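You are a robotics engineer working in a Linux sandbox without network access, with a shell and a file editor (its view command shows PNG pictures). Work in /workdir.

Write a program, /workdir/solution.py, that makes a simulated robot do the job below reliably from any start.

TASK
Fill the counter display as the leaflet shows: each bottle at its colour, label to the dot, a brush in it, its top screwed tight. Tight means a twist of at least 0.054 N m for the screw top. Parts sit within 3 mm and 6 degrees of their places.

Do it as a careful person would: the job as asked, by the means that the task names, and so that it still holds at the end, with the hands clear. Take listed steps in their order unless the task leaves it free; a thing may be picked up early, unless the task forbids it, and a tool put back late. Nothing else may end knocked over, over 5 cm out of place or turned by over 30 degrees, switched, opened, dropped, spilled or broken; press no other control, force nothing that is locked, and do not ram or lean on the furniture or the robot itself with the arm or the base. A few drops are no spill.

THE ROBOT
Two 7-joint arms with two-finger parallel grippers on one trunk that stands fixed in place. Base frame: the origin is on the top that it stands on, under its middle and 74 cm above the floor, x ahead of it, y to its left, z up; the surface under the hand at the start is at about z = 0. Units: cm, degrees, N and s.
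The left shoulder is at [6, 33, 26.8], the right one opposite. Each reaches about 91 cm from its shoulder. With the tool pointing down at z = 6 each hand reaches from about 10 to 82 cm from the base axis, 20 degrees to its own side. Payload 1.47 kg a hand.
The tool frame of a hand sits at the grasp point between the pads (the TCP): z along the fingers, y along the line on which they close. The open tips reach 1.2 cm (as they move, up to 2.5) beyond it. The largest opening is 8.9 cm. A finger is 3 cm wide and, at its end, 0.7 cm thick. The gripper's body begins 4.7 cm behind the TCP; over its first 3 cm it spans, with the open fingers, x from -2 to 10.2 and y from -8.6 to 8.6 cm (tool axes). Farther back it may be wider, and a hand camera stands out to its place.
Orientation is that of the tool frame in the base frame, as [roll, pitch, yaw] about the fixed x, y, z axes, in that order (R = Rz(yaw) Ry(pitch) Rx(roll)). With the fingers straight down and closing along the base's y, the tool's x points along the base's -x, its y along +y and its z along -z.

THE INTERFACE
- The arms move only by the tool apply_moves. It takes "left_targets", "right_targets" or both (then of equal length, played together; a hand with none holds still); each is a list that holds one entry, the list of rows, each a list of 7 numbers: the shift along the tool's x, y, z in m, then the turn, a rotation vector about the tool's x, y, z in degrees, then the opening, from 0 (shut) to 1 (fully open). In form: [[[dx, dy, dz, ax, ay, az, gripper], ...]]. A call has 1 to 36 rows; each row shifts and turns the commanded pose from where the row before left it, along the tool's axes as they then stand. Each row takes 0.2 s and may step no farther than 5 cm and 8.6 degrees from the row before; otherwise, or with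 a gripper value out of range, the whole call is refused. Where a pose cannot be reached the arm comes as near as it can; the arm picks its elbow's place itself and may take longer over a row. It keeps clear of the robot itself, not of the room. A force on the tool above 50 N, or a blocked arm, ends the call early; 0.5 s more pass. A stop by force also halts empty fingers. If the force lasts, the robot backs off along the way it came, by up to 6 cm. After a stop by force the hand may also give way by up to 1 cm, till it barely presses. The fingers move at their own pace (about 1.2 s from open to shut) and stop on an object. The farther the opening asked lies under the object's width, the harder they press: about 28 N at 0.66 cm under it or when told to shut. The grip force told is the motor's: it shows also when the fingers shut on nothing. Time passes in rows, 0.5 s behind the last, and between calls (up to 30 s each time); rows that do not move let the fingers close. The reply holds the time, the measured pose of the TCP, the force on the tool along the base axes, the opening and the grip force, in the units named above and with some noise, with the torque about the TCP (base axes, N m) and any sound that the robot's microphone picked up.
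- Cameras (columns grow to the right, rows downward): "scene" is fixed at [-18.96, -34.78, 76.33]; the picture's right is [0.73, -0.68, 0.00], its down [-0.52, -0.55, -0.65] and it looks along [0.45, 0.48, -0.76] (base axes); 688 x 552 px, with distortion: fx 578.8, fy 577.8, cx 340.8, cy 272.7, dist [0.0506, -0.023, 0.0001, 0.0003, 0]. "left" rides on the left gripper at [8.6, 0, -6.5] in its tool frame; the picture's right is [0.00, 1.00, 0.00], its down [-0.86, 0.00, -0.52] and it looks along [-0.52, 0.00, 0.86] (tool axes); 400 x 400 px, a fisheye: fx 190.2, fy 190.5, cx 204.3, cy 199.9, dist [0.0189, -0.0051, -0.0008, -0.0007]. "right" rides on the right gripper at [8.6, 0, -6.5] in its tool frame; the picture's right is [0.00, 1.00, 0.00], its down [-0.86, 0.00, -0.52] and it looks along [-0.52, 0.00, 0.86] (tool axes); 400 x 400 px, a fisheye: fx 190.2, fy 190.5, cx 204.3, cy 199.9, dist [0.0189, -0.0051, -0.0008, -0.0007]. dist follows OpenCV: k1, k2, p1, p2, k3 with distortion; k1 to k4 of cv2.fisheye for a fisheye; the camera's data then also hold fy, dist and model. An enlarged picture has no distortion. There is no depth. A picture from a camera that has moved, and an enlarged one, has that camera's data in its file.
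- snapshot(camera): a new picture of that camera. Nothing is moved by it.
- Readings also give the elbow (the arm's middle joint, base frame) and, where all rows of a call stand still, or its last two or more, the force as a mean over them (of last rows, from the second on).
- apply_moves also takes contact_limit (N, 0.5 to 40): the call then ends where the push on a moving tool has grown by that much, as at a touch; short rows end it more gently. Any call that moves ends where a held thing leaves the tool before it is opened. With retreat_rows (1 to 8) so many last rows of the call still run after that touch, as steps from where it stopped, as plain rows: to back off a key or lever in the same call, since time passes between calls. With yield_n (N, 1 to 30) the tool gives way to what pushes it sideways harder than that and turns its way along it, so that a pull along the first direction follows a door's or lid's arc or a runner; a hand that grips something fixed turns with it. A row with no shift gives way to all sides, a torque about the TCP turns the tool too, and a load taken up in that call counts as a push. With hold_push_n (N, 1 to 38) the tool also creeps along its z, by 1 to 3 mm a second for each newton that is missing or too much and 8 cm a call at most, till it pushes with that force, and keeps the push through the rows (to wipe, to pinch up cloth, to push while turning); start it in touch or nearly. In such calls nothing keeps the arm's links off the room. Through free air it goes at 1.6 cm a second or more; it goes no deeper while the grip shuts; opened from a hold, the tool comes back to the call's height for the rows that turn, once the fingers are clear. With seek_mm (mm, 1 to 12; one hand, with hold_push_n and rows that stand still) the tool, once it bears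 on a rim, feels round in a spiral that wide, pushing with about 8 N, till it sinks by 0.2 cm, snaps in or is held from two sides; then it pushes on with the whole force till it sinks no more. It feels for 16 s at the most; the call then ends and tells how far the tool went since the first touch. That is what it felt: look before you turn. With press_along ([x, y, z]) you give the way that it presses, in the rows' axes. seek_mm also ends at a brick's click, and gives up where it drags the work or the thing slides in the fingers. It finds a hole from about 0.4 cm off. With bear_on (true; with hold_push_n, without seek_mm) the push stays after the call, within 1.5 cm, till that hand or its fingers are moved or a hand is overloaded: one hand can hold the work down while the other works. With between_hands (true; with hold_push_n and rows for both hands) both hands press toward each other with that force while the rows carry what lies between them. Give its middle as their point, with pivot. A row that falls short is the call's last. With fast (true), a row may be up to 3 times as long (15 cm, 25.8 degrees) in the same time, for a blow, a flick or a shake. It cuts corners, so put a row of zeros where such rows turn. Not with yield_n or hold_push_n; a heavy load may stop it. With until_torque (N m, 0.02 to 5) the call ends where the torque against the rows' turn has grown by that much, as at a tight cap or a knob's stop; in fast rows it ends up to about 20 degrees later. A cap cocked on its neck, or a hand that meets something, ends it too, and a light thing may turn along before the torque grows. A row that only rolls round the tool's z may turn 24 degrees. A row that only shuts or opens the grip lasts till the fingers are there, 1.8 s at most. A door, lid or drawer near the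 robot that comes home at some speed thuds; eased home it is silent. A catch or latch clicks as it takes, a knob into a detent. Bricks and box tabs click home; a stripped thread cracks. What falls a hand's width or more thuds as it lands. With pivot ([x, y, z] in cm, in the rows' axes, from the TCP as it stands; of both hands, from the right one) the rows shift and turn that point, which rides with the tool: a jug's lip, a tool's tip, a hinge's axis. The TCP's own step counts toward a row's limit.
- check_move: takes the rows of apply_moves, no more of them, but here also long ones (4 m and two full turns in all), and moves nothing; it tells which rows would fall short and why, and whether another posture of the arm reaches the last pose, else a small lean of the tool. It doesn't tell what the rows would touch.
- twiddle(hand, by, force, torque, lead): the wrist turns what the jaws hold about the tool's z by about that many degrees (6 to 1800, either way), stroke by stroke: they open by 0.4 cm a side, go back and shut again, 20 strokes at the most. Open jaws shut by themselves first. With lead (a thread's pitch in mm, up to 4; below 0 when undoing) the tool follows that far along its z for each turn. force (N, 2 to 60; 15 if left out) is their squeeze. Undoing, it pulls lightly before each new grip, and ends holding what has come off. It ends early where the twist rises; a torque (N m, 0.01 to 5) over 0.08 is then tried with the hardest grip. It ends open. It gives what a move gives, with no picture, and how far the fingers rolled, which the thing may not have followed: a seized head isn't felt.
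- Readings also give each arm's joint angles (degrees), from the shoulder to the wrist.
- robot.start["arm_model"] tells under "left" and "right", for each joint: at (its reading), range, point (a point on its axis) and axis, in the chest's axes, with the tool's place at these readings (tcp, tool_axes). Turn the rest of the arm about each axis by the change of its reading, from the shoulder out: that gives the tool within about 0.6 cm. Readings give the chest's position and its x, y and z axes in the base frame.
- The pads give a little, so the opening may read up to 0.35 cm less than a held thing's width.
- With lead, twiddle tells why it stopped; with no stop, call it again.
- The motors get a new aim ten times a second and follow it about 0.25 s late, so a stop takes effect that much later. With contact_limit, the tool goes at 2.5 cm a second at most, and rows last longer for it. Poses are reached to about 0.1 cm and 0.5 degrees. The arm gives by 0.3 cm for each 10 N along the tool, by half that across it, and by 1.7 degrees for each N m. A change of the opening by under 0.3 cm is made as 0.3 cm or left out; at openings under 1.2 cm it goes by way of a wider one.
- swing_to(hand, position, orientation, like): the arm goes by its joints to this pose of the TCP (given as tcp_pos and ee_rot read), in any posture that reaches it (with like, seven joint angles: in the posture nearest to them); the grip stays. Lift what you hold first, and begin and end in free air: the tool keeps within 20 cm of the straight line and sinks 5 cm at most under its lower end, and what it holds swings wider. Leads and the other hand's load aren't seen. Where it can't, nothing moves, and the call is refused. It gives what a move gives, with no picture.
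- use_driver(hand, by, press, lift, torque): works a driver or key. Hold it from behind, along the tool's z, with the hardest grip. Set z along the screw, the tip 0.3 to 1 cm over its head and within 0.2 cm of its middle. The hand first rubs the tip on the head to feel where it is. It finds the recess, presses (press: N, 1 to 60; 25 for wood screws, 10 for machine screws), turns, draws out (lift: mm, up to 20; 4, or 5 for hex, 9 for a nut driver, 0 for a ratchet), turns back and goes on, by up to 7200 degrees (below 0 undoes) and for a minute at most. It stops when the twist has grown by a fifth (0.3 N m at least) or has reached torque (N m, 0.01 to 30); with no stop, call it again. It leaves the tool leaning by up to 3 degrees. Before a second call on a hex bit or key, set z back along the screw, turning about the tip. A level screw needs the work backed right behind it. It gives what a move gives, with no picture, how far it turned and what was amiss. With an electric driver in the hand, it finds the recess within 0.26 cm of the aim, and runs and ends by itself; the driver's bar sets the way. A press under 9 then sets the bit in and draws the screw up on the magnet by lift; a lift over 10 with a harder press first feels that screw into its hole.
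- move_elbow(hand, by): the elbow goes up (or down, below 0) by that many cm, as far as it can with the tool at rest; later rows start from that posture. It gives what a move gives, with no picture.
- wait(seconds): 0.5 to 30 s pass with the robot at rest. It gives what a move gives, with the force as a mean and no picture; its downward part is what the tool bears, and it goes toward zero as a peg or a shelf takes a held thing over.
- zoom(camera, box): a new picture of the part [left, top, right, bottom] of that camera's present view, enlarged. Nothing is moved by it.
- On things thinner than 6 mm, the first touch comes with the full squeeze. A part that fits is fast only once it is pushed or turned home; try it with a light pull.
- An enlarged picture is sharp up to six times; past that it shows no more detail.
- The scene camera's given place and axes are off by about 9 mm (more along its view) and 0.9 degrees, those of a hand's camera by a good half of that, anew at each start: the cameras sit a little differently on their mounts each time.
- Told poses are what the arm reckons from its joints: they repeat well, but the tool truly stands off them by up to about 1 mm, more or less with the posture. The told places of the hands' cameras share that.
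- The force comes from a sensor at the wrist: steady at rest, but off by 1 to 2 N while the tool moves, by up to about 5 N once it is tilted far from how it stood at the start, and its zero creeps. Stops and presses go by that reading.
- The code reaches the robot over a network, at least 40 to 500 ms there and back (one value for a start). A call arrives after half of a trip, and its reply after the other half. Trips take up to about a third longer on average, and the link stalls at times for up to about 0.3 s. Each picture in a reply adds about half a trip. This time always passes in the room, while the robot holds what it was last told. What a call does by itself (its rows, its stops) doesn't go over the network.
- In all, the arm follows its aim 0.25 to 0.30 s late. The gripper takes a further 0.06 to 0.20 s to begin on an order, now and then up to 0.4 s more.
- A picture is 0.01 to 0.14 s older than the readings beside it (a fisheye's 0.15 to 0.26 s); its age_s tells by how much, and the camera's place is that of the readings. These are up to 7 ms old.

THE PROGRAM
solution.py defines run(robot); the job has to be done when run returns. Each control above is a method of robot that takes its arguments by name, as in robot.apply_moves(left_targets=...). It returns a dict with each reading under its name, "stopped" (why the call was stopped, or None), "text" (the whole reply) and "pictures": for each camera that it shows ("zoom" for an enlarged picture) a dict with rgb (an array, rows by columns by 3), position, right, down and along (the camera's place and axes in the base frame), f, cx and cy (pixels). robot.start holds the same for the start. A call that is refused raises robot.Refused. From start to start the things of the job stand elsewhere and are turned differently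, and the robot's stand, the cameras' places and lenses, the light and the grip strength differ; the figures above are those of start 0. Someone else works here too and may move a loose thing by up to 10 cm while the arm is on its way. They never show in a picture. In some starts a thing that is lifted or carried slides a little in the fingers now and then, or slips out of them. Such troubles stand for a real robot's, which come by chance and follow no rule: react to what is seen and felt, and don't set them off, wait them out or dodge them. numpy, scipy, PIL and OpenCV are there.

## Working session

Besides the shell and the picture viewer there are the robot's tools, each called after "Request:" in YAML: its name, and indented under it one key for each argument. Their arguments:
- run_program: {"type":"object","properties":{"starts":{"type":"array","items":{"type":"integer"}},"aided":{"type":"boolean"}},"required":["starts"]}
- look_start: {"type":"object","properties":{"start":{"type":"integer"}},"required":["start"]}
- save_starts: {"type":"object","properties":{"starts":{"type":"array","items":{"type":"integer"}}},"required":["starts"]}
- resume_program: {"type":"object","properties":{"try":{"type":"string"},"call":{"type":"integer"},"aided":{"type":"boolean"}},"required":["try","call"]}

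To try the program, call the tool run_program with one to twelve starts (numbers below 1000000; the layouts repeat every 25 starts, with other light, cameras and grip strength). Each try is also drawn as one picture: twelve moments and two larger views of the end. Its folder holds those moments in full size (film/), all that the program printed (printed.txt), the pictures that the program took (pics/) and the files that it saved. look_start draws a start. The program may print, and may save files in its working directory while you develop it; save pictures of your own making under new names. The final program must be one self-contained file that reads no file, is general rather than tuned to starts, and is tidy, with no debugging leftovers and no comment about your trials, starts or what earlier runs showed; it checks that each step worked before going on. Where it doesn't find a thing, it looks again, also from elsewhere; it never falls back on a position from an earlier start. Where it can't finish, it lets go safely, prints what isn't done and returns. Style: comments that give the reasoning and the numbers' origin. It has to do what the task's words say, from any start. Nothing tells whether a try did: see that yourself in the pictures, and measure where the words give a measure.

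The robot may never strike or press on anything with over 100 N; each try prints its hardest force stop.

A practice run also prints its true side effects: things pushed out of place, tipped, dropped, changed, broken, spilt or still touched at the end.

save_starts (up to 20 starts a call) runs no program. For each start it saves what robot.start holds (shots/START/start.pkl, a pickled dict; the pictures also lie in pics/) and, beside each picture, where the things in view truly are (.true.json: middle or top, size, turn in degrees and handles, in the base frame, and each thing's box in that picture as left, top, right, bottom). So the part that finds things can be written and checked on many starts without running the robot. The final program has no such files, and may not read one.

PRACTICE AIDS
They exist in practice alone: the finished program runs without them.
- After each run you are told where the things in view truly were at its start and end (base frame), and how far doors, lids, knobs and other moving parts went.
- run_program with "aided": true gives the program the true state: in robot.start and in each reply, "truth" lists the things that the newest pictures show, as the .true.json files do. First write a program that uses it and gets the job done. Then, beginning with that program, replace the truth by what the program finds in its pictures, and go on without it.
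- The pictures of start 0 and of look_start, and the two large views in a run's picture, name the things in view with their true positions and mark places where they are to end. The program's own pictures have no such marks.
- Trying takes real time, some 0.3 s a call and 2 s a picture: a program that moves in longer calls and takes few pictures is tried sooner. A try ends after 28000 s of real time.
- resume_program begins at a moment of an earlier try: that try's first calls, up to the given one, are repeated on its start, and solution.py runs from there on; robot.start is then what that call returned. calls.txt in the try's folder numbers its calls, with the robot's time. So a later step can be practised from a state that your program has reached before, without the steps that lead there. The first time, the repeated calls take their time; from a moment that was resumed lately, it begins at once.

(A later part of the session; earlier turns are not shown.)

```bash
cd /workdir; cat src/30_arm.py src/40_hand.py src/80_plan.py
```

```text
# ======================================================================================
# The arms' shape and reach
# ======================================================================================

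# The joints' axes and the links' lengths of arm_model with all joints at zero. The left
# arm is the mirror image of the right one.
JOINT_AXES = "zyzyzyz"
UPPER_ARM = vec(5.25, 0, 29.3)
FOREARM = vec(-7.75, 0, 34.25)
WRIST_TO_TCP = vec(-7.6, 0, 24.68)
TOOL_AT_ZERO = np.diag([-1.0, -1.0, 1.0])
FULL_OPENING = 8.88

# Balls (x, y, z, radius) that cover the links, read off side views of the arm. Links 1
# to 3 count from the shoulder, link 4 from the elbow, links 5 and 6 from the wrist.
LINK_BALLS = {
    1: [(0, -1.5, -11, 4.7), (0, -5, -5, 4.0), (0, -5, 0, 4.7), (0, 1, 0, 4.7)],
    2: [(0, 8.5, 0, 4.7), (0, 8.5, 7, 4.3), (0, 4, 12, 4.7), (0, 0, 16, 4.6)],
    3: [(1, 1.5, 22, 4.5), (5.25, 5, 29.3, 4.3), (5.25, -1, 29.3, 4.3)],
    4: [(0, -7.5, 0, 4.4), (-4.5, -6, 5.5, 4.3), (-7.75, -1, 11, 4.4)],
    5: [(0, 0, -16, 4.0), (0, -2.5, -11, 3.8), (0, -6, -5.5, 3.2), (0, -5.5, 0, 3.8)],
    6: [(0, 0, 0, 3.9), (-7.6, 0, -0.8, 3.9), (-4, 0, 2.5, 3.9), (-7.6, 0, 5, 3.9)],
}
BALL_LINK = np.array([link for link, balls in LINK_BALLS.items() for _ in balls])
BALLS = np.array([ball for balls in LINK_BALLS.values() for ball in balls], float)

# The gripper's body, its camera and the box on its back, in the tool frame.
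BODY_BALLS = np.array(
    [(0, y, -6.6, 2.5) for y in (-3, 0, 3)] + [(0, y, -10, 3.2) for y in (-2.2, 2.2)]
    + [(0, y, -14.5, 3.9) for y in (-1, 1)]
    + [(9.3, 0, -8.1, 2.3), (5.5, 0, -11.3, 1.2), (-4.5, 0, -10, 2.3)], float)
FINGER_BALLS = 28   # so many of hand_balls() belong to the fingers


def tip_reach(opening):
    """How far the tips stand beyond the TCP: they swing on links of 5.5 cm."""
    return np.sqrt(5.5 ** 2 - (opening / 2 - 0.85) ** 2) - 3.0


def hand_balls(opening):
    """Balls that cover the hand: pads (3.1 by 0.7 cm), the bars behind them, the links."""
    tip, y = tip_reach(opening), opening / 2
    finger = [(x, y + 0.35, tip - back, 0.36)
              for x in (-1.2, 0, 1.2) for back in (0.36, 1.7, 3.2)]
    finger += [(0, y + 0.7, tip - 1.6, 0.8), (0, y + 0.7, tip - 3.0, 0.8),
               (0, y + 1.2, tip - 4.6, 1.5), (0, y + 3.0, tip - 5.9, 1.0),
               (0, 5.0 + 0.62 * y, -3.6 - 0.7 * y, 1.0)]
    finger = np.array(finger, float)
    return np.vstack([finger, finger * (1, -1, 1, 1), BODY_BALLS])


class Kinematics:
    """Forward and inverse kinematics of one arm, on arrays of postures in degrees."""

    def __init__(self, start, side):
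        model = start["arm_model"][side]
        self.shoulder = vec(*start["chest position"]) + model["point"][0]
        self.range = np.array(model["range"], float)
        self.mirror = np.diag([1.0, -1.0 if side == "left" else 1.0, 1.0])

    def chain(self, q):
        """Each link's origin and axes, and the TCP, for a right arm at the origin."""
        R, origin, links = np.eye(3), np.zeros((len(q), 3)), []
        for joint, axis in enumerate(JOINT_AXES):
            if joint in (3, 4, 6):
                origin = origin + R @ {3: UPPER_ARM, 4: FOREARM, 6: WRIST_TO_TCP}[joint]
            R = R @ rot(axis, q[:, joint])
            links.append((origin, R))
        return links

    def forward(self, q):
        """The TCP's places, the tool's axes and the middles of the links' balls."""
        links = self.chain(q)
        middles = [origin[:, None] + BALLS[BALL_LINK == link, :3] @ R.swapaxes(1, 2)
                   for link, (origin, R) in enumerate(links, start=1)]
        tcp, R = links[-1]
        return (tcp @ self.mirror + self.shoulder,
                self.mirror @ R @ TOOL_AT_ZERO @ self.mirror,
                np.concatenate(middles, axis=1) @ self.mirror + self.shoulder)

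    def pose(self, q):
        p, R, _ = self.forward(q[None])
        return Pose(p[0], R[0])

    def follow(self, q, pose, rounds=3):
        """Where postures go for a pose nearby: the robot takes the least joint motion.

        Those that don't get there come back as NaN.
        """
        p = (pose.p - self.shoulder) @ self.mirror
        R7 = self.mirror @ pose.R @ self.mirror @ TOOL_AT_ZERO
        for _ in range(rounds):
            links = self.chain(q)
            tcp, R = links[-1]
            axes = np.stack([R[:, :, "xyz".index(axis)]
                             for axis, (_, R) in zip(JOINT_AXES, links)], axis=1)
            arms = tcp[:, None] - np.stack([origin for origin, _ in links], axis=1)
            J = np.concatenate([np.cross(axes, arms), 30 * axes], axis=2)   # 30 cm a radian
            error = np.hstack([p - tcp, 15 * np.cross(R, R7[None], axis=1).sum(axis=2)])
            weights = np.linalg.solve(J.swapaxes(1, 2) @ J + 0.1 * np.eye(6), error[..., None])
            q = q + np.degrees(J @ weights)[..., 0]
        return np.where(norm(error)[:, None] < 0.3, q, np.nan)

    def inverse(self, pose):
        """Postures for a pose, always in the same order; NaN where one doesn't exist.

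        The spare joint is spent on the side of the tool to which the wrist stands off.
        That fixes the wrist and so the elbow's angle; the forearm has to be square to
        the sixth axis, which leaves two swivels, each with two shoulder postures.
        """
        p = self.mirror @ (pose.p - self.shoulder)
        R7 = self.mirror @ pose.R @ self.mirror @ TOOL_AT_ZERO
        q7 = wrap(np.arange(0.0, 360.0, 6.0) - heading(-p @ R7))
        R6 = R7 @ rot("z", -q7)
        wrist = p - R6 @ WRIST_TO_TCP
        a, b = norm(UPPER_ARM), norm(FOREARM)
        with np.errstate(invalid="ignore"):
            q4 = np.degrees(np.arccos(UPPER_ARM @ FOREARM / (a * b))
                            + np.arccos((norm(wrist) ** 2 - a * a - b * b) / (2 * a * b)))
            bend = rot("y", q4)
            line0 = unit(UPPER_ARM + bend @ FOREARM)
            across0 = np.cross([0.0, 1.0, 0.0], line0)
            line, axis6 = unit(wrist), R6[:, :, 1]
            lean = np.sum(line * axis6, axis=1)
            square = axis6 - lean[:, None] * line
            share = (-lean * np.sum(bend[:, :, 2] * line0, axis=1)
                     / (np.sum(bend[:, :, 2] * across0, axis=1) * norm(square)))[:, None]
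            rest = np.sqrt(1 - share ** 2) * np.cross(unit(square), line)
        frame0 = np.stack([line0, across0, np.cross(line0, across0)], axis=1)
        postures = []
        for across in (share * unit(square) + rest, share * unit(square) - rest):
            R3 = np.stack([line, across, np.cross(line, across)], axis=2) @ frame0
            R56 = (R3 @ bend).swapaxes(1, 2) @ R6
            q5 = np.degrees(np.arctan2(-R56[:, 0, 1], R56[:, 1, 1]))
            q6 = wrap(np.degrees(np.arctan2(-R56[:, 2, 0], R56[:, 2, 2])) - 40) + 40
            for s in (1, -1):
                q1 = np.degrees(np.arctan2(s * R3[:, 1, 2], s * R3[:, 0, 2]))
                q2 = s * np.degrees(np.arccos(np.clip(R3[:, 2, 2], -1, 1)))
                q3 = np.degrees(np.arctan2(s * R3[:, 2, 1], -s * R3[:, 2, 0]))
                postures.append(np.stack([q1, q2, q3, q4, q5, q6, q7], axis=1))
        return np.concatenate(postures)

    def slack(self, q):
        """Degrees left to the nearest joint limit; negative for a posture that is NaN."""
        left = np.minimum(q - self.range[:, 0], self.range[:, 1] - q)
        return np.nan_to_num(left, nan=-1.0).min(axis=-1)


# ======================================================================================
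# Moving a hand and looking with it
# ======================================================================================

class Link:
    """The robot's controls, with its newest readings."""

    def __init__(self, robot):
        self.robot, self.readings = robot, robot.start

    def call(self, control, **arguments):
        try:
            reply = getattr(self.robot, control)(**arguments)
        except self.robot.Refused as refusal:
            raise Refusal(str(refusal)) from refusal
        if "left_tcp_pos" in reply:
            self.readings = reply
        return reply


class Hand:
    def __init__(self, link, side):
        self.link, self.side = link, side
        self.arm = Kinematics(link.readings, side)
        self.mount = Mount()
        self.lens = link.readings["pictures"][side]
        self.aim = self.pose    # the commanded pose, from which rows count
        self.asked = min(self.opening, FULL_OPENING)
        self.load = None        # the thing that it holds
        self.hold = None        # that thing's pose in the tool frame
        self.has_missed = False     # the load didn't go in with this hold
        self.failed_postures = []

    def reading(self, name):
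        return np.array(self.link.readings[f"{self.side}_{name}"], float)

    @property
    def pose(self):
        turned = Rotation.from_euler("xyz", self.reading("ee_rot"), degrees=True)
        return Pose(self.reading("tcp_pos"), turned.as_matrix())

    @property
    def posture(self):
        return self.reading("joint angles")

    @property
    def opening(self):
        return float(self.reading("gripper_width"))

    def holds(self, width):
        """The pads give a little, so the opening reads up to 0.35 cm under the width."""
        return width - min(0.45, 0.6 * width) < self.opening < width + 0.3

    def check_load(self):
        if self.load is not None and not self.holds(WIDTHS[self.load.kind]):
            thing, self.load = self.load, None
            raise Missing(thing, self.pose.p)

    def rows(self, path):
        return [[*(a.local(b.p) / 100).tolist(), *rotvec(a.R.T @ b.R).tolist(),
                 self.asked / FULL_OPENING] for a, b in zip(path, path[1:])]

    def move(self, *poses, step=4.0, angle=8.0, rest=1, **limits):
        """Go straight through the poses and rest some rows. Tells if a limit stopped it."""
        path = along_path([self.aim, *poses], step, angle) + [poses[-1]] * rest
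        for first in range(0, len(path) - 1, 36):
            part = path[first:first + 37]
            targets = {f"{self.side}_targets": [self.rows(part)]}
            stopped = self.link.call("apply_moves", **targets, **limits)["stopped"]
            self.aim = part[-1]
            if stopped:
                # After a stop the commanded pose lies on the path, as far as the tool got.
                here = self.pose
                self.aim = min(along_path(part, 0.02, 0.25),
                               key=lambda p: norm(vec(*p.gap(here)) * (1, 0.1)))
            distance, turned = self.aim.gap(self.pose)
            # The commanded pose isn't told and drifts from the sum of the rows, while the
            # measured one sticks some 0.03 cm off it: halfway between them is the best guess.
            astray = distance > 0.6 or turned > 3.0
            self.aim = self.aim.toward(self.pose, 1.0 if astray else 0.5)
            self.check_load()
            if stopped:
                return stopped
            if astray:
                raise Trouble(f"the {self.side} hand fell short by {distance:.1f} cm")
        return None

    def reaches(self, *poses):
        """Ask the robot whether it would get through these poses: it keeps clear of itself."""
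        rows = self.rows(along_path([self.aim, *poses], 2.0, 20.0))
        reply = self.link.call("check_move", **{f"{self.side}_targets": [rows]})
        return "fall short" not in reply["text"]

    def check_reach(self, *poses):
        if not self.reaches(*poses):
            self.failed_postures.append(self.posture)
            raise Refusal(f"the {self.side} arm would fall short from this posture")

    def seek(self, width):
        """From a touch on a rim, feel round in a spiral till the load sinks in."""
        targets = {f"{self.side}_targets": [self.rows([self.aim] * 3)]}
        self.link.call("apply_moves", **targets, hold_push_n=5, seek_mm=10 * width,
                       press_along=(-UP @ self.aim.R).tolist())
        self.aim = self.pose

    def grip(self, opening):
        self.asked = float(np.clip(opening, 0.0, FULL_OPENING))
        targets = {f"{self.side}_targets": [self.rows([self.aim, self.aim])]}
        self.link.call("apply_moves", **targets)

    def swing(self, posture, pose=None):
        """Go by the joints to a posture; its pose may be given more exactly."""
        pose = pose or self.arm.pose(posture)
        angles = Rotation.from_matrix(pose.R).as_euler("xyz", degrees=True)
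        reply = self.link.call("swing_to", hand=self.side, position=pose.p.tolist(),
                               orientation=angles.tolist(), like=posture.tolist())
        distance, turned = pose.gap(self.pose)
        astray = reply["stopped"] or distance > 1.0 or turned > 4.0
        self.aim = self.pose if astray else pose
        self.check_load()
        if astray:
            raise Trouble(f"the {self.side} arm's swing ended early: {reply['stopped']}")

    def snapshot(self):
        data = self.link.call("snapshot", camera=self.side)["pictures"][self.side]
        return Picture(data, self.pose, self.mount)

    def zoom(self, point, radius):
        """An enlarged picture of a ball about a point, or None if that is out of view."""
        direction = Pose(self.pose.at(self.mount.place), self.pose.R @ CAMERA_AXES).local(point)
        whole = Picture(self.lens, self.pose, self.mount)
        middle, size = whole.pixels(direction), min(whole.rgb.shape[:2])
        if not whole.inside(middle, 20):
            return None
        # Enlarging more than six times shows no more detail.
        half = np.clip(whole.focal[0] * np.arctan(radius / norm(direction)), size / 12, size / 3)
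        middle = np.clip(middle, half, size - half)
        box = [int(round(v)) for v in (*(middle - half), *(middle + half))]
        data = self.link.call("zoom", camera=self.side, box=box)["pictures"]["zoom"]
        return Picture(data, self.pose, self.mount)


# ======================================================================================
# Choosing a hand, a grasp and a place
# ======================================================================================

PAD = 1.55      # half a pad's width
HOVER = 7.0     # how far before its work a hand stops to look

# Openings to come down with and to let go with. The latter clear the neighbouring pockets.
OPEN = {"bottle": 4.6, "top": 3.4, "brush": 2.5, "card": 3.0}
LET_GO = {"bottle": 3.6, "top": 2.9, "brush": 2.2, "card": 1.5}

# Grips as (lean of the tool from the thing's axis, height of the pads' lowest corner over
# the thing's foot, how far their other corner reaches past the axis). The heights clear a
# pocket's rim, the table and the rack; the reach clears the table under a lying thing.
GRIPS = {"bottle": [(0, 1.6, PAD)] + [(lean, 1.45, 1.2) for lean in (15, 38, 58, 90)],
         "top": [(0, 1.2, PAD), (38, 0.35, 0.78), (58, 0.35, 0.78), (90, 0.15, 0.78)],
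         "brush": [(0, 4.4, PAD), (15, 4.4, 2.45), (30, 4.4, 2.15), (90, 4.4, 0.42)],
         "card": [(0, 8.2, PAD)]}
GRASP_YAWS = {"bottle": 90, "top": 15, "brush": 15, "card": 180}    # the step between them

# The most that a posture may cost (an easy one costs under 1). A stop on the table is
# preferred to an awkward posture, where ways are tight and the robot may refuse them.
LIMITS = (2.3, 3.8, np.inf)


def grasps(kind, pose):
    """Tool poses in the frame of a thing that stands or lies so, with their costs."""
    for (lean, low, past), yaw, sign in itertools.product(
            GRIPS[kind], range(0, 360, GRASP_YAWS[kind]), (1, -1)):
        R = tool_down(yaw, sign * lean)
        corner = sign * level(yaw) * (past - 2 * PAD * np.cos(np.radians(lean))) + UP * low
        grasp = Pose(corner + sign * PAD * R[:, 0] - tip_reach(WIDTHS[kind]) * R[:, 2], R)
        if pose.R[2, 2] < -0.9:
            grasp = END_FOR_END @ grasp
        if (lean or sign > 0) and is_handy(pose.R @ grasp.R):
            yield (lean / 25 if pose.is_upright else 2 * (1 + (pose @ grasp).R[2, 2])), grasp


def is_handy(R):
    """At the table the pads have to be level, and the fingers to point down by 28 degrees."""
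    return abs(R[2, 1]) < 0.05 and R[2, 2] < -0.47


def backed(pose, by=HOVER):
    return pose @ Pose((0, 0, -by))


def lift_of(kind):
    """The card's foot has to pass over the tops in the display."""
    return 10.0 if kind == "card" else HOVER


class Planner:
    """Plans for one thing in the room as it stands, or as if the thing had another pose.

    A thing goes home, to its seat in the display, if some grasp allows that. Else it is
    stood on the open table to be taken anew; if it lies so that even that can't be done,
    it is first laid down elsewhere.
    """

    def __init__(self, room, mover, thing, seat, pose=None):
        self.room, self.mover, self.thing, self.seat = room, mover, thing, seat
        self.kind, self.pose = thing.kind, pose or thing.pose
        self.display = room.all("display")[0].pose
        self.known = {}

    def goals(self):
        goals = ["home"] if self.thing.is_oriented else []
        goals += ["stand"] if self.kind in ("bottle", "top") else []
        return goals + (["lie"] if self.kind in LYING and not self.pose.is_upright else [])

    def remember(self, name, pose, find):
        key = (name, *np.round(pose.p, 1), *np.round(pose.R, 2).ravel())
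            self.known[key] = find()

    def homes(self):
        """Poses in the display; a round thing may sit at any yaw."""
        yaws = range(0, 360, 30) if self.kind in ("top", "brush") else [0]
        places = [(0.0, self.display @ upright(self.seat, yaw)) for yaw in yaws]
        if self.kind == "card":     # both of its faces bear the same print
            places.append((5.0, self.display @ upright(self.seat, 180)))
        return places

    def free_places(self, stance):
        """Poses on the open table, best within both arms' easy reach."""
        points = grid(np.arange(13, 43, 3), np.arange(-45, 46, 3), [3]).reshape(-1, 3)
        others = [thing for thing in self.room.things if thing is not self.thing]
        solids = Solids(FIXTURES + [box for thing in others for box in thing.boxes()])
        air = np.minimum(solids.distance(points), self.room.furniture.distance(points))
        reach = vec(*[norm((points - hand.arm.shoulder)[:, :2]) for hand in self.room.hands])
        way = norm((points - self.pose.p)[:, :2])
        cost = (np.maximum(9 - air, 0) / 3 + way / 60 + np.maximum(reach.max(axis=0) - 58, 0) / 8
                + np.maximum(28 - reach.min(axis=0), 0) / 5)
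        cost[air < 3.5] = np.inf
        if self.pose.is_upright:
            cost[way < 4] = np.inf
        places = []
        while len(places) < 180 and np.isfinite(cost.min()):
            best = points[cost.argmin()]
            places += [(cost.min(), upright(best * (1, 1, 0), yaw) @ stance)
                       for yaw in range(0, 360, 30)]
            cost[norm(points - best) < 7] = np.inf
        return places

    def places(self, goal):
        if goal in ("home", "screw"):
            return self.homes()
        stance = Pose()
        if goal == "lie":
            middle = self.pose.at(CORES[self.kind].mean(axis=0))
            is_on_head = self.pose.R[2, 2] < -0.9
            stance = LYING[self.kind] if is_on_head else self.pose.shifted(-middle * (1, 1, 0))
        return self.remember(("places", goal), self.pose, lambda: self.free_places(stance))

    def leads_on(self, place, goal, limit):
        """Whether the thing can make its next move from this place, with some ease to spare."""
        if goal == "home":
            return True
        if self.kind == "top" and goal == "stand":
            place = upright(place.p)
        planner = Planner(self.room, self.mover, self.thing, self.seat, place)
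        planner.known = self.known
        onward = "stand" if goal == "lie" and self.kind != "brush" else "home"
        return self.remember(("onward", limit), place,
                             lambda: any(planner.takes(onward, limit - 0.3, hasty=True)))

    def reach(self, hand, path, opening):
        """The obstacles, and the best cost and posture for a way down to a tool's pose and up."""
        obstacles = self.remember(hand, Pose(path[1].p.round()), lambda: self.mover.obstacles(
            hand, path[1].p, [self.thing]))
        postures = obstacles.postures(path, hand_balls(opening))
        return (obstacles, *postures[0][:2]) if postures else (obstacles, np.nan, None)

    def reach_to_take(self, hand, tool):
        path = [backed(tool), tool, tool.raised(lift_of(self.kind))]
        return self.reach(hand, path, OPEN[self.kind])[1:]

    def reach_to_put(self, hand, grasp, place, goal):
        tool = place @ grasp
        path = [tool.raised(lift_of(self.kind)), tool, backed(tool)]
        obstacles, cost, posture = self.reach(hand, path, LET_GO[self.kind])
        if posture is not None and goal in ("home", "screw"):
            load = vec(*LOAD_BALLS[self.kind])
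            if goal == "home":
                load[:, :3] = grasp.local(load[:, :3])
            balls = np.vstack([hand_balls(WIDTHS[self.kind]), load][:1 + (goal == "home")])
            seen = obstacles.dots_in_sight(self.display, path[0], balls)
            cost += 1.0 / seen if seen else np.nan
        if np.isfinite(cost) and goal == "screw":
            # A top is screwed on by rolling the tool, best in few strokes.
            down = hand.arm.follow(posture[None], tool, 8)[0]
            back, forth = (obstacles.free_roll(down, hand_balls(LET_GO["top"]), way)
                           for way in (-1, 1))
            cost += 150 / (back + forth) - forth / 300 if back + forth >= 45 else np.nan
        return cost, posture

    def puts(self, hand, grasp, goal, limit=np.inf, hasty=False):
        """Each (cost, posture, place) that puts the thing down with this grasp, the best first."""
        def solve(option):
            cost, place = option
            more, posture = self.remember((hand, goal), place @ grasp,
                                          lambda: self.reach_to_put(hand, grasp, place, goal))
            return (more, (cost + more, posture, place)) if more <= limit else None

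        options = [(cost, (cost, place)) for cost, place in self.places(goal)
                   if goal in ("home", "screw") or is_handy(place.R @ grasp.R)]
        return ranked(options, solve, np.inf if hasty else {"home": 0.7, "screw": -1}.get(goal, 1.5))

    def takes(self, goal, limit, hasty=False):
        """Each (hand, posture, grasp) with which the thing can be put at a goal, the best first."""
        def solve(option):
            hand, grasp = option
            tool = self.pose @ grasp
            cost, posture = self.remember((hand, "take"), tool,
                                          lambda: self.reach_to_take(hand, tool))
            for more, _, _ in self.puts(hand, grasp, goal, limit, hasty) if cost <= limit else ():
                return cost + more, (hand, posture, grasp)
            return None

        options = [(cost + self.mover.cost_of(hand), (hand, grasp))
                   for cost, grasp in grasps(self.kind, self.pose) for hand in self.room.hands]
        return ranked(options, solve, np.inf if hasty else 0.5)

    def best_put(self, hand, grasp, goal, limit):
        """The best (posture, place) from which the thing can go on, or None."""
        for _, posture, place in itertools.islice(self.puts(hand, grasp, goal, limit), 30):
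            if self.leads_on(place, goal, limit):
                return posture, place
        return None

    def best_take(self):
        for limit, goal in itertools.product(LIMITS, self.goals()):
            for hand, posture, grasp in itertools.islice(self.takes(goal, limit), 6):
                if self.best_put(hand, grasp, goal, limit):
                    dbg("plan", goal, limit)  # DBG
                    return hand, posture, grasp
        return None
```

```bash
cd /workdir; cat src/50_room.py
```

```text
# ======================================================================================
# The room, and ways through it
# ======================================================================================

# The robot's own fixed parts: the post with its plate, pole and head, and for each arm
# a flange, a column and the plugs behind it.
POLE = Pose((0, 0, 11), rot("y", -16.7))
FIXTURES = [(Pose((0, 0, 2)), (10, 10, 4), 5), (Pose((0, 0, 6)), (8, 8, 5), 4),
            (Pose((-2, 0, 9.3)), (18, 5.6, 3.6), 0), (POLE @ Pose((0, 0, 35)), (3.4, 3.4, 72), 1.7),
            (Pose((-20, 0, 81)), (16, 16, 12), 0)]
for _y in (-33, 33):
    FIXTURES += [(Pose((6, _y, 0.5)), (12.7, 12.7, 1.0), 6.35),
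                 (Pose((6, _y, 8)), (9.4, 9.4, 16), 4.7), (Pose((-1, _y, 3)), (7, 5, 4), 1)]

# The air to leave round each part. The links get most: the robot picks its elbow's place.
FINGER_AIR, BODY_AIR, LINK_AIR, ROBOT_AIR, WALL_AIR = 0.1, 0.5, 2.0, 0.6, 1.5
TRAVEL_AIR = 1.5    # added on the way from one place to another
SWING_AIR = 3.2     # swing_to refuses ways that pass nearer to the robot than about this
HIGHEST_THING = 12.0
# Away from its work a hand stays over the height of a bottle, as one may have been moved.
TRAVEL_FLOOR = 5.2
# The leaflet's stand and two wooden risers stand along the far side of the table.
FURNITURE_FROM, FURNITURE_HEIGHT, RISER_HEIGHT = 40.0, 28.0, 12.0


class Furniture:
    """All the space on the far side that no picture has seen through.

    A line of sight is free as far as the table, a known thing or the top of a riser.
    """

    def __init__(self):
        self.corner = vec(FURNITURE_FROM - 12, -110, 0.5)
        self.cells = self.corner + grid(*map(np.arange, (62, 221, FURNITURE_HEIGHT + 12)))
        self.unseen = ((self.cells[..., 0] >= FURNITURE_FROM)
                       & (self.cells[..., 2] < FURNITURE_HEIGHT))
        self.carve([], [])

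    def carve(self, pictures, things):
        for picture in pictures:
            camera = picture.camera
            depth = cv2.erode(picture.bare, np.ones((2, 2))) * 1000
            for pose, size, _ in (box for thing in things for box in thing.boxes()):
                corners = pose.at(box_corners(vec(*size) + 1.4))
                if pose.p[0] > FURNITURE_FROM - 15 and camera.local(corners)[:, 2].min() > 3:
                    cover = np.zeros_like(depth)
                    cv2.fillConvexPoly(cover, cv2.convexHull(np.int32(picture.project(corners))),
                                       norm(pose.p - camera.p) + max(size) / 2 + 1)
                    depth = np.maximum(depth, cover)
            cells = self.cells[self.unseen]
            hidden = picture.sample(cv2.erode(depth, np.ones((2, 2))), cells) < norm(cells - camera.p)
            over_wood = (cells[:, 2] > RISER_HEIGHT + 1) & (picture.sample(picture.wood, cells) > 0.9)
            self.unseen[self.unseen] = hidden & ~over_wood
        # Small clouds in the air are only where the hands stood in the way of each view.
        parts, _ = ndimage.label(ndimage.binary_opening(self.unseen, np.ones((2, 2, 1))))
        filled = (parts > 0) & (np.bincount(parts.ravel())[parts] > 1000)
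        self.field = ndimage.distance_transform_edt(~filled) - 0.8

    def distance(self, points):
        cells = np.moveaxis(points - self.corner, -1, 0)
        return ndimage.map_coordinates(self.field, cells, order=1, mode="nearest")


class Room:
    """What is known to be in the hands' way."""

    def __init__(self, hands):
        self.hands, self.things = hands, []
        # Nothing is assumed about the room beyond the part of the top that was seen.
        self.sides = [-52.0, 52.0]
        self.furniture = Furniture()

    def all(self, kind):
        return [thing for thing in self.things if thing.kind == kind]

    def shift(self, thing, pose):
        """Note a thing's new pose; what sits in it goes along."""
        for rider in self.things:
            if rider.base is thing:
                rider.pose = pose @ thing.pose.inverse() @ rider.pose
        thing.pose = pose

    def other(self, hand):
        return next(other for other in self.hands if other is not hand)

    def parking(self, hand, work):
        """A posture out of the other hand's way: the arm stands up over its base.

        The shoulder is broad, so it turns its narrow side to work that is close by.
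        """
        to_work = hand.arm.mirror @ (work - hand.arm.shoulder)
        posture = vec(0, -25, 0, 55, 0, 35, 0)
        parked = np.abs(hand.posture - posture)[1:].max() < 20
        posture[0] = hand.posture[0] if parked else np.clip(hand.posture[0], -90, 90)
        if norm(to_work[:2]) < 28:
            narrow = np.clip(heading(to_work), -170, 170)
            if not parked or abs(narrow - posture[0]) > 12:
                posture[0] = narrow
        return hand.posture if parked and posture[0] == hand.posture[0] else posture

    def distance(self, points, solids, floor):
        """From points to a floor, the walls, the furniture and the given solids."""
        x, y, z = np.moveaxis(points, -1, 0)
        d = np.minimum(z - floor, np.minimum(y - self.sides[0], self.sides[1] - y) - WALL_AIR)
        d = np.minimum(d, self.furniture.distance(points))
        if not self.things:     # before the table is mapped, things may stand anywhere
            d = np.minimum(d, z - HIGHEST_THING)
        low = z < HIGHEST_THING + 10
        if solids is not None and low.any():
            d[low] = np.minimum(d[low], solids.distance(points[low]))
        return d


class Obstacles:
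    """The room as one arm meets it, with the other arm in a given posture."""

    fixtures = Solids(FIXTURES)

    def __init__(self, room, hand, other_posture, skip=()):
        self.room, self.hand, self.arm = room, hand, hand.arm
        self.floor, self.robot_air = 0.0, ROBOT_AIR
        boxes = [box for thing in room.things if thing not in skip and thing is not hand.load
                 for box in thing.boxes()]
        self.solids = Solids(boxes) if boxes else None
        other = room.other(hand)
        tcp, R, links = other.arm.forward(other_posture[None])
        balls = hand_balls(FULL_OPENING)[FINGER_BALLS // 2 - 5:]
        self.other = (np.vstack([links[0], Pose(tcp[0], R[0]).at(balls[:, :3])]),
                      np.concatenate([BALLS[:, 3], balls[:, 3] + 2.0]))

    def for_swings(self, more_air=0.0):
        wider = copy.copy(self)
        wider.floor, wider.robot_air = TRAVEL_FLOOR, SWING_AIR + more_air
        return wider

    @staticmethod
    def between(points, radii, others, other_radii):
        square = (np.sum(points ** 2, axis=-1)[..., None] - 2 * points @ others.swapaxes(-1, -2)
                  + np.sum(others ** 2, axis=-1)[..., None, :])
        return (np.sqrt(np.abs(square)) - radii[:, None] - other_radii).min(axis=(-1, -2))

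    def airs_of(self, points, radii, air):
        """For each set of balls, the spare air in the room and the distance to the robot."""
        return ((self.room.distance(points, self.solids, self.floor) - radii - air).min(axis=-1),
                np.minimum((self.fixtures.distance(points) - radii).min(axis=-1) + 0.4,
                           self.between(points, radii, *self.other)))

    def hand_airs(self, tcp, R, balls):
        points = tcp[:, None] + balls[:, :3] @ R.swapaxes(1, 2)
        air = np.full(len(balls), BODY_AIR)
        air[:FINGER_BALLS] = FINGER_AIR
        return (*self.airs_of(points, balls[:, 3], air), points)

    def arm_airs(self, q, balls):
        tcp, R, links = self.arm.forward(q)
        *airs, points = self.hand_airs(tcp, R, balls)
        moving = BALL_LINK >= 3
        room, robot = np.minimum(airs, self.airs_of(links[:, moving], BALLS[moving, 3], LINK_AIR))
        ends = [(points, balls[:, 3], 4), (links[:, BALL_LINK == 6], BALLS[BALL_LINK == 6, 3], 3),
                (links[:, BALL_LINK == 5], BALLS[BALL_LINK == 5, 3], 1)]
        for middles, radii, last_link in ends:
            inner = BALL_LINK <= last_link
            robot = np.minimum(robot, self.between(middles, radii, links[:, inner], BALLS[inner, 3]))
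        return room, robot

    def arm_spare(self, q, balls):
        """The spare air in each posture; below zero, something is too close."""
        room, robot = self.arm_airs(q, balls)
        return np.minimum(room, 2 * (robot - self.robot_air))

    def sees(self, posture, camera, target):
        """Whether the line of sight passes everything, this arm included."""
        line = np.linspace(target + UP * 0.5, camera, 40)[:-8]
        width = np.full(len(line), 0.4)
        links = self.arm.forward(posture[None])[2][0]
        blocks = [self.fixtures.distance(line).min() - 0.4, self.between(line, width, *self.other),
                  self.between(line, width, links, BALLS[:, 3])]
        if self.solids is not None:
            blocks.append(self.solids.distance(line).min() - 0.4)
        return min(blocks) > 0

    def dots_in_sight(self, display, tool, balls):
        """How many of the display's dots the hand's camera would see well from a pose."""
        camera = Pose(tool.at(CAMERA_PLACE), tool.R @ CAMERA_AXES)
        dots = display.at(DOTS)
        ways = unit(dots - camera.p)
        dots = dots[(ways @ camera.R[:, 2] > 0.62) & (ways[:, 2] < -0.5)]
        if not len(dots):
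            return 0
        ends = dots[:, None] + circle(DOT_RADIUS + 0.15, 0.1, 6)
        lines = np.linspace(ends, camera.p, 40, axis=2)[:, :, 1:-7].reshape(len(dots), -1, 3)
        past_hand = self.between(lines, np.full(lines.shape[1], 0.1), tool.at(balls[:, :3]),
                                 balls[:, 3])
        return int(np.sum((past_hand > 0) & (self.solids.distance(lines).min(axis=1) > 0)))

    def way_out(self, posture, balls, more_air=0.0):
        """The nearest posture, in a straight line from this one, that has room for a swing."""
        wider = self.for_swings(more_air)
        if wider.arm_spare(posture[None], balls)[0] >= 0:
            return posture
        start = self.arm.pose(posture)
        least = min(0.0, self.arm_spare(posture[None], balls)[0] - 0.05)
        ways = vec(UP, *[unit(level(yaw) + UP * rise)
                         for rise in (1, 0) for yaw in range(0, 360, 30)])
        q = np.tile(posture, (len(ways), 1))
        for distance in range(2, 21, 2):
            reached = self.arm.follow(q, Pose(start.p + distance * ways, start.R))
            fine = (self.arm.slack(reached) > 1) & (np.abs(reached - q).max(axis=1) < 20)
            q, ways = reached[fine], ways[fine]
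            fine = self.arm_spare(q, balls) >= least if len(q) else []
            q, ways = q[fine], ways[fine]
            if not len(q):
                return None
            spare = wider.arm_spare(q, balls)
            if spare.max() >= 0:
                return q[spare.argmax()]
        return None

    def postures(self, poses, balls, count=1):
        """The best postures that lead straight through the poses, as (cost, first, last)."""
        path = along_path(poses, 3.0, 20.0)
        room, robot, _ = self.hand_airs(np.array([pose.p for pose in path]),
                                        np.array([pose.R for pose in path]), balls)
        if room.min() < 0 or robot.min() < ROBOT_AIR:
            return []
        first = self.arm.inverse(poses[0])
        first = first[self.arm.slack(first) > 3]
        # An upright elbow (third and fifth joint near zero) keeps the arm over the things
        # and clear of the post; a straight wrist or arm makes the joints race, and a wrist
        # that is bent backward has a long way back.
        cost = (np.abs(first[:, [2, 4]]).sum(axis=1) / 120 + np.abs(first[:, 0]) / 400
                + np.abs(first - self.hand.posture).max(axis=1) / 500
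                + np.clip(25 - first[:, 5], 0, 25) / 10
                + np.maximum(50 - first[:, 3], 0) / 10)
        for failed in self.hand.failed_postures:
            cost += 6 * np.maximum(1 - np.abs(first - failed).max(axis=1) / 40, 0)
        alive, q = np.arange(len(first)), first
        least = np.tile(vec(1.5, SWING_AIR + 0.5), (len(first), 1))
        for pose in path:
            if not len(alive):
                return []
            reached = self.arm.follow(q, pose)
            fine = (self.arm.slack(reached) > 2) & (np.abs(reached - q).max(axis=1) < 30)
            alive, q = alive[fine], reached[fine]
            if len(alive):
                least[alive] = np.minimum(least[alive], np.transpose(self.arm_airs(q, balls)))
                cost[alive] += np.maximum(10 - self.arm.slack(q), 0) / (10 * len(path))
                fine = np.all(least[alive] >= (0, ROBOT_AIR), axis=1)
                alive, q = alive[fine], q[fine]
        cost = cost[alive] + (vec(1.5, SWING_AIR + 0.5) - least[alive]) @ (0.8, 1.0)
        best = ((cost[i], first[alive[i]], q[i]) for i in np.argsort(cost)[:count + 1])
        return list(itertools.islice((ends for ends in best if all(
            self.way_out(end, balls) is not None for end in ends[1:len(poses) + 1])), count))

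    def free_roll(self, posture, balls, way):
        """How many degrees the tool can roll about its z, one way (1) or the other (-1)."""
        start, q = self.arm.pose(posture), [posture]
        for angle in range(15, 346, 15):
            reached = self.arm.follow(q[-1][None], start @ upright((0, 0, 0), way * angle))[0]
            if self.arm.slack(reached) < 1.5 or np.abs(reached - q[-1]).max() > 25:
                break
            q.append(reached)
        spare = self.arm_spare(np.array(q), balls)
        return 15 * (np.argmin(np.append(spare >= min(0, spare[0] - 0.05), False)) - 1)

    def route(self, goal, balls, keep_up, seed):
        """Postures that lead from the present one to the goal by straight joint moves.

        keep_up is a direction in the tool frame that has to stay about upright.
        """
        start = self.hand.posture
        ends = np.array([start, goal])
        end_places, end_axes, _ = self.arm.forward(ends)
        end_spares = self.arm_spare(ends, balls) - 0.1
        # The wrist can't change over to its other side (the sixth joint's sign) without a lean.
        lean = 0.9 if start[5] * goal[5] > 0 and seed < 2 else 0.35
        if keep_up is not None:
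            lean = min(lean, (end_axes @ keep_up)[:, 2].min() - 0.05)

        def is_free(a, b):
            q = np.linspace(a, b, int(np.abs(b - a)[:6].max() / 2 + abs(b - a)[6] / 6) + 3)
            tcp, R, _ = self.arm.forward(q)
            if keep_up is not None and (R @ keep_up)[:, 2].min() < lean:
                return False
            # Near either end the way can't be roomier than that end itself.
            need = (end_spares + 0.1 * norm(tcp[:, None] - end_places)).min(axis=1)
            need = np.minimum(need, TRAVEL_AIR if seed < 2 else 0.3)
            return all((self.arm_spare(q[part], balls) >= need[part]).all()
                       for part in (np.s_[::5], np.s_[:]))

        def lifted(q, by):
            pose = self.arm.pose(q).shifted(by)
            if keep_up is not None and lean > 0.5:
                now = pose.R @ keep_up
                pose.R = turn(np.degrees(np.cross(now, UP))) @ pose.R
            return self.arm.follow(q[None], pose, 8)[0]

        if is_free(start, goal):
            return [goal]
        # Two trees grow from the ends, first just upward and then ever more at random.
        random = np.random.default_rng(seed)
        trees = [[[start]], [[goal]]]
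        for attempt in range(400):
            side = attempt % 2
            if attempt < 8:
                via = lifted(ends[side], UP * (5, 10, 16, 24)[attempt // 2])
            else:
                spread = min(attempt / 2, 50)
                via = start + random.uniform(-0.1, 1.1) * (goal - start)
                via = lifted(via + random.normal(0, spread, 7), UP * random.uniform(0, 15))
            if self.arm.slack(via) < 3 or self.arm_spare(via[None], balls)[0] < 0:
                continue
            links = [next((branch for branch in sorted(tree, key=lambda b: (
                len(b) * 40 + norm(b[-1] - via)))[:3] if is_free(branch[-1], via)), None)
                for tree in trees]
            if all(links):
                way = links[0] + [via] + links[1][::-1]
                for i in range(len(way) - 2, 0, -1):
                    if is_free(way[i - 1], way[i + 1]):
                        del way[i]
                return way[1:]
            for tree, branch in zip(trees, links):
                if branch:
                    tree.append(branch + [via])
        return None


def ranked(options, solve, usual=0.5):
    """Solutions in the order of their whole cost, solving no more options than needed.

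    options are (cost, option); solve(option) gives None or (further cost, solution). An
    option that is still unsolved is taken to have the usual further cost.
    """
    solved = []
    for index, (cost, option) in enumerate(sorted(options, key=lambda pair: pair[0])[:1500]):
        while solved and solved[0][0] < cost + usual:
            yield heapq.heappop(solved)[2]
        answer = solve(option)
        if answer is not None:
            heapq.heappush(solved, (cost + answer[0], index, answer[1]))
    yield from (solution for _, _, solution in sorted(solved))


class Mover:
    """Takes a hand to a posture, after the other arm has got out of the way."""

    def __init__(self, room):
        self.room, self.working = room, None

    def obstacles(self, hand, work=None, skip=()):
        """With the other arm as it stands, or as it will be parked for work at this place."""
        other = self.room.other(hand)
        posture = other.posture if work is None else self.room.parking(other, work)
        return Obstacles(self.room, hand, posture, skip)

    @staticmethod
    def balls(hand):
        balls = hand_balls(hand.asked if hand.load is None else hand.opening)
        if hand.load is None:
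            return balls
        load = vec(*LOAD_BALLS[hand.load.kind])
        return np.vstack([balls, np.c_[hand.hold.at(load[:, :3]), load[:, 3]]])

    def travel(self, hand, goal, pose=None):
        """Swing to a posture; out of a cramped place and into one, go in a straight line."""
        obstacles, balls = self.obstacles(hand), self.balls(hand)
        pose = pose or hand.arm.pose(goal)
        is_open_bottle = hand.load is not None and hand.load.kind == "bottle"
        for attempt in range(4):
            more_air = (0.0, 1.5, 0.0, 3.0)[attempt]
            out, entry = (obstacles.way_out(q, balls, more_air) for q in (hand.posture, goal))
            if out is not None and np.any(out != hand.posture):
                by = hand.arm.pose(out).p - hand.arm.pose(hand.posture).p
                hand.move(hand.aim.shifted(by), rest=0)
            way = obstacles.for_swings(more_air).route(
                goal if entry is None else entry, balls,
                hand.hold.R[:, 2] if is_open_bottle else None, attempt)
            try:
                for posture in self.short_swings(hand, way or []):
                    hand.swing(posture, pose if np.all(posture == goal) else None)
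            except Refusal:
                continue
            if way is not None:
                if np.any(way[-1] != goal):
                    hand.move(pose, rest=0)
                return
        hand.failed_postures.append(goal)
        raise Trouble(f"there is no free way for the {hand.side} arm")

    @staticmethod
    def short_swings(hand, way):
        """The way in swings so short that the robot takes them instead of finding its own."""
        for a, b in zip([hand.posture] + way, way):
            for count in itertools.count(1):
                q = np.linspace(a, b, 4 * count + 1)
                tcp = hand.arm.forward(q)[0]
                bulge = tcp[2::4] - (tcp[:-1:4] + tcp[4::4]) / 2
                if norm(bulge).max() < 8 and bulge[:, 2].min() > -2:
                    break
            yield from (*q[4:-1:4], b)

    def park(self, hand, work):
        posture = self.room.parking(hand, work)
        if np.abs(posture - hand.posture).max() < 1:
            return
        q = np.linspace(np.append(hand.posture[0], posture[1:]), posture, 12)
        if self.obstacles(hand).for_swings().arm_spare(q, self.balls(hand)).min() < 0:
            self.stand_back(self.room.other(hand))
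        self.travel(hand, posture)

    def stand_back(self, hand):
        """Take a hand to its own side, so that the other shoulder has room to turn."""
        obstacles = self.obstacles(hand)
        for yaw in (0, 45, -45, 90, -90, 180):
            pose = Pose((32, 0.6 * hand.arm.shoulder[1], 26), rot("z", yaw) @ hand.aim.R)
            for _, posture, _ in obstacles.postures([pose], self.balls(hand)):
                return self.travel(hand, posture, pose)
        return None

    def go(self, hand, posture, pose, work):
        self.park(self.room.other(hand), work)
        self.working = hand
        self.travel(hand, posture, pose)

    def cost_of(self, hand):
        """Changing hands takes time."""
        return 0.0 if hand is self.working else 0.8
```

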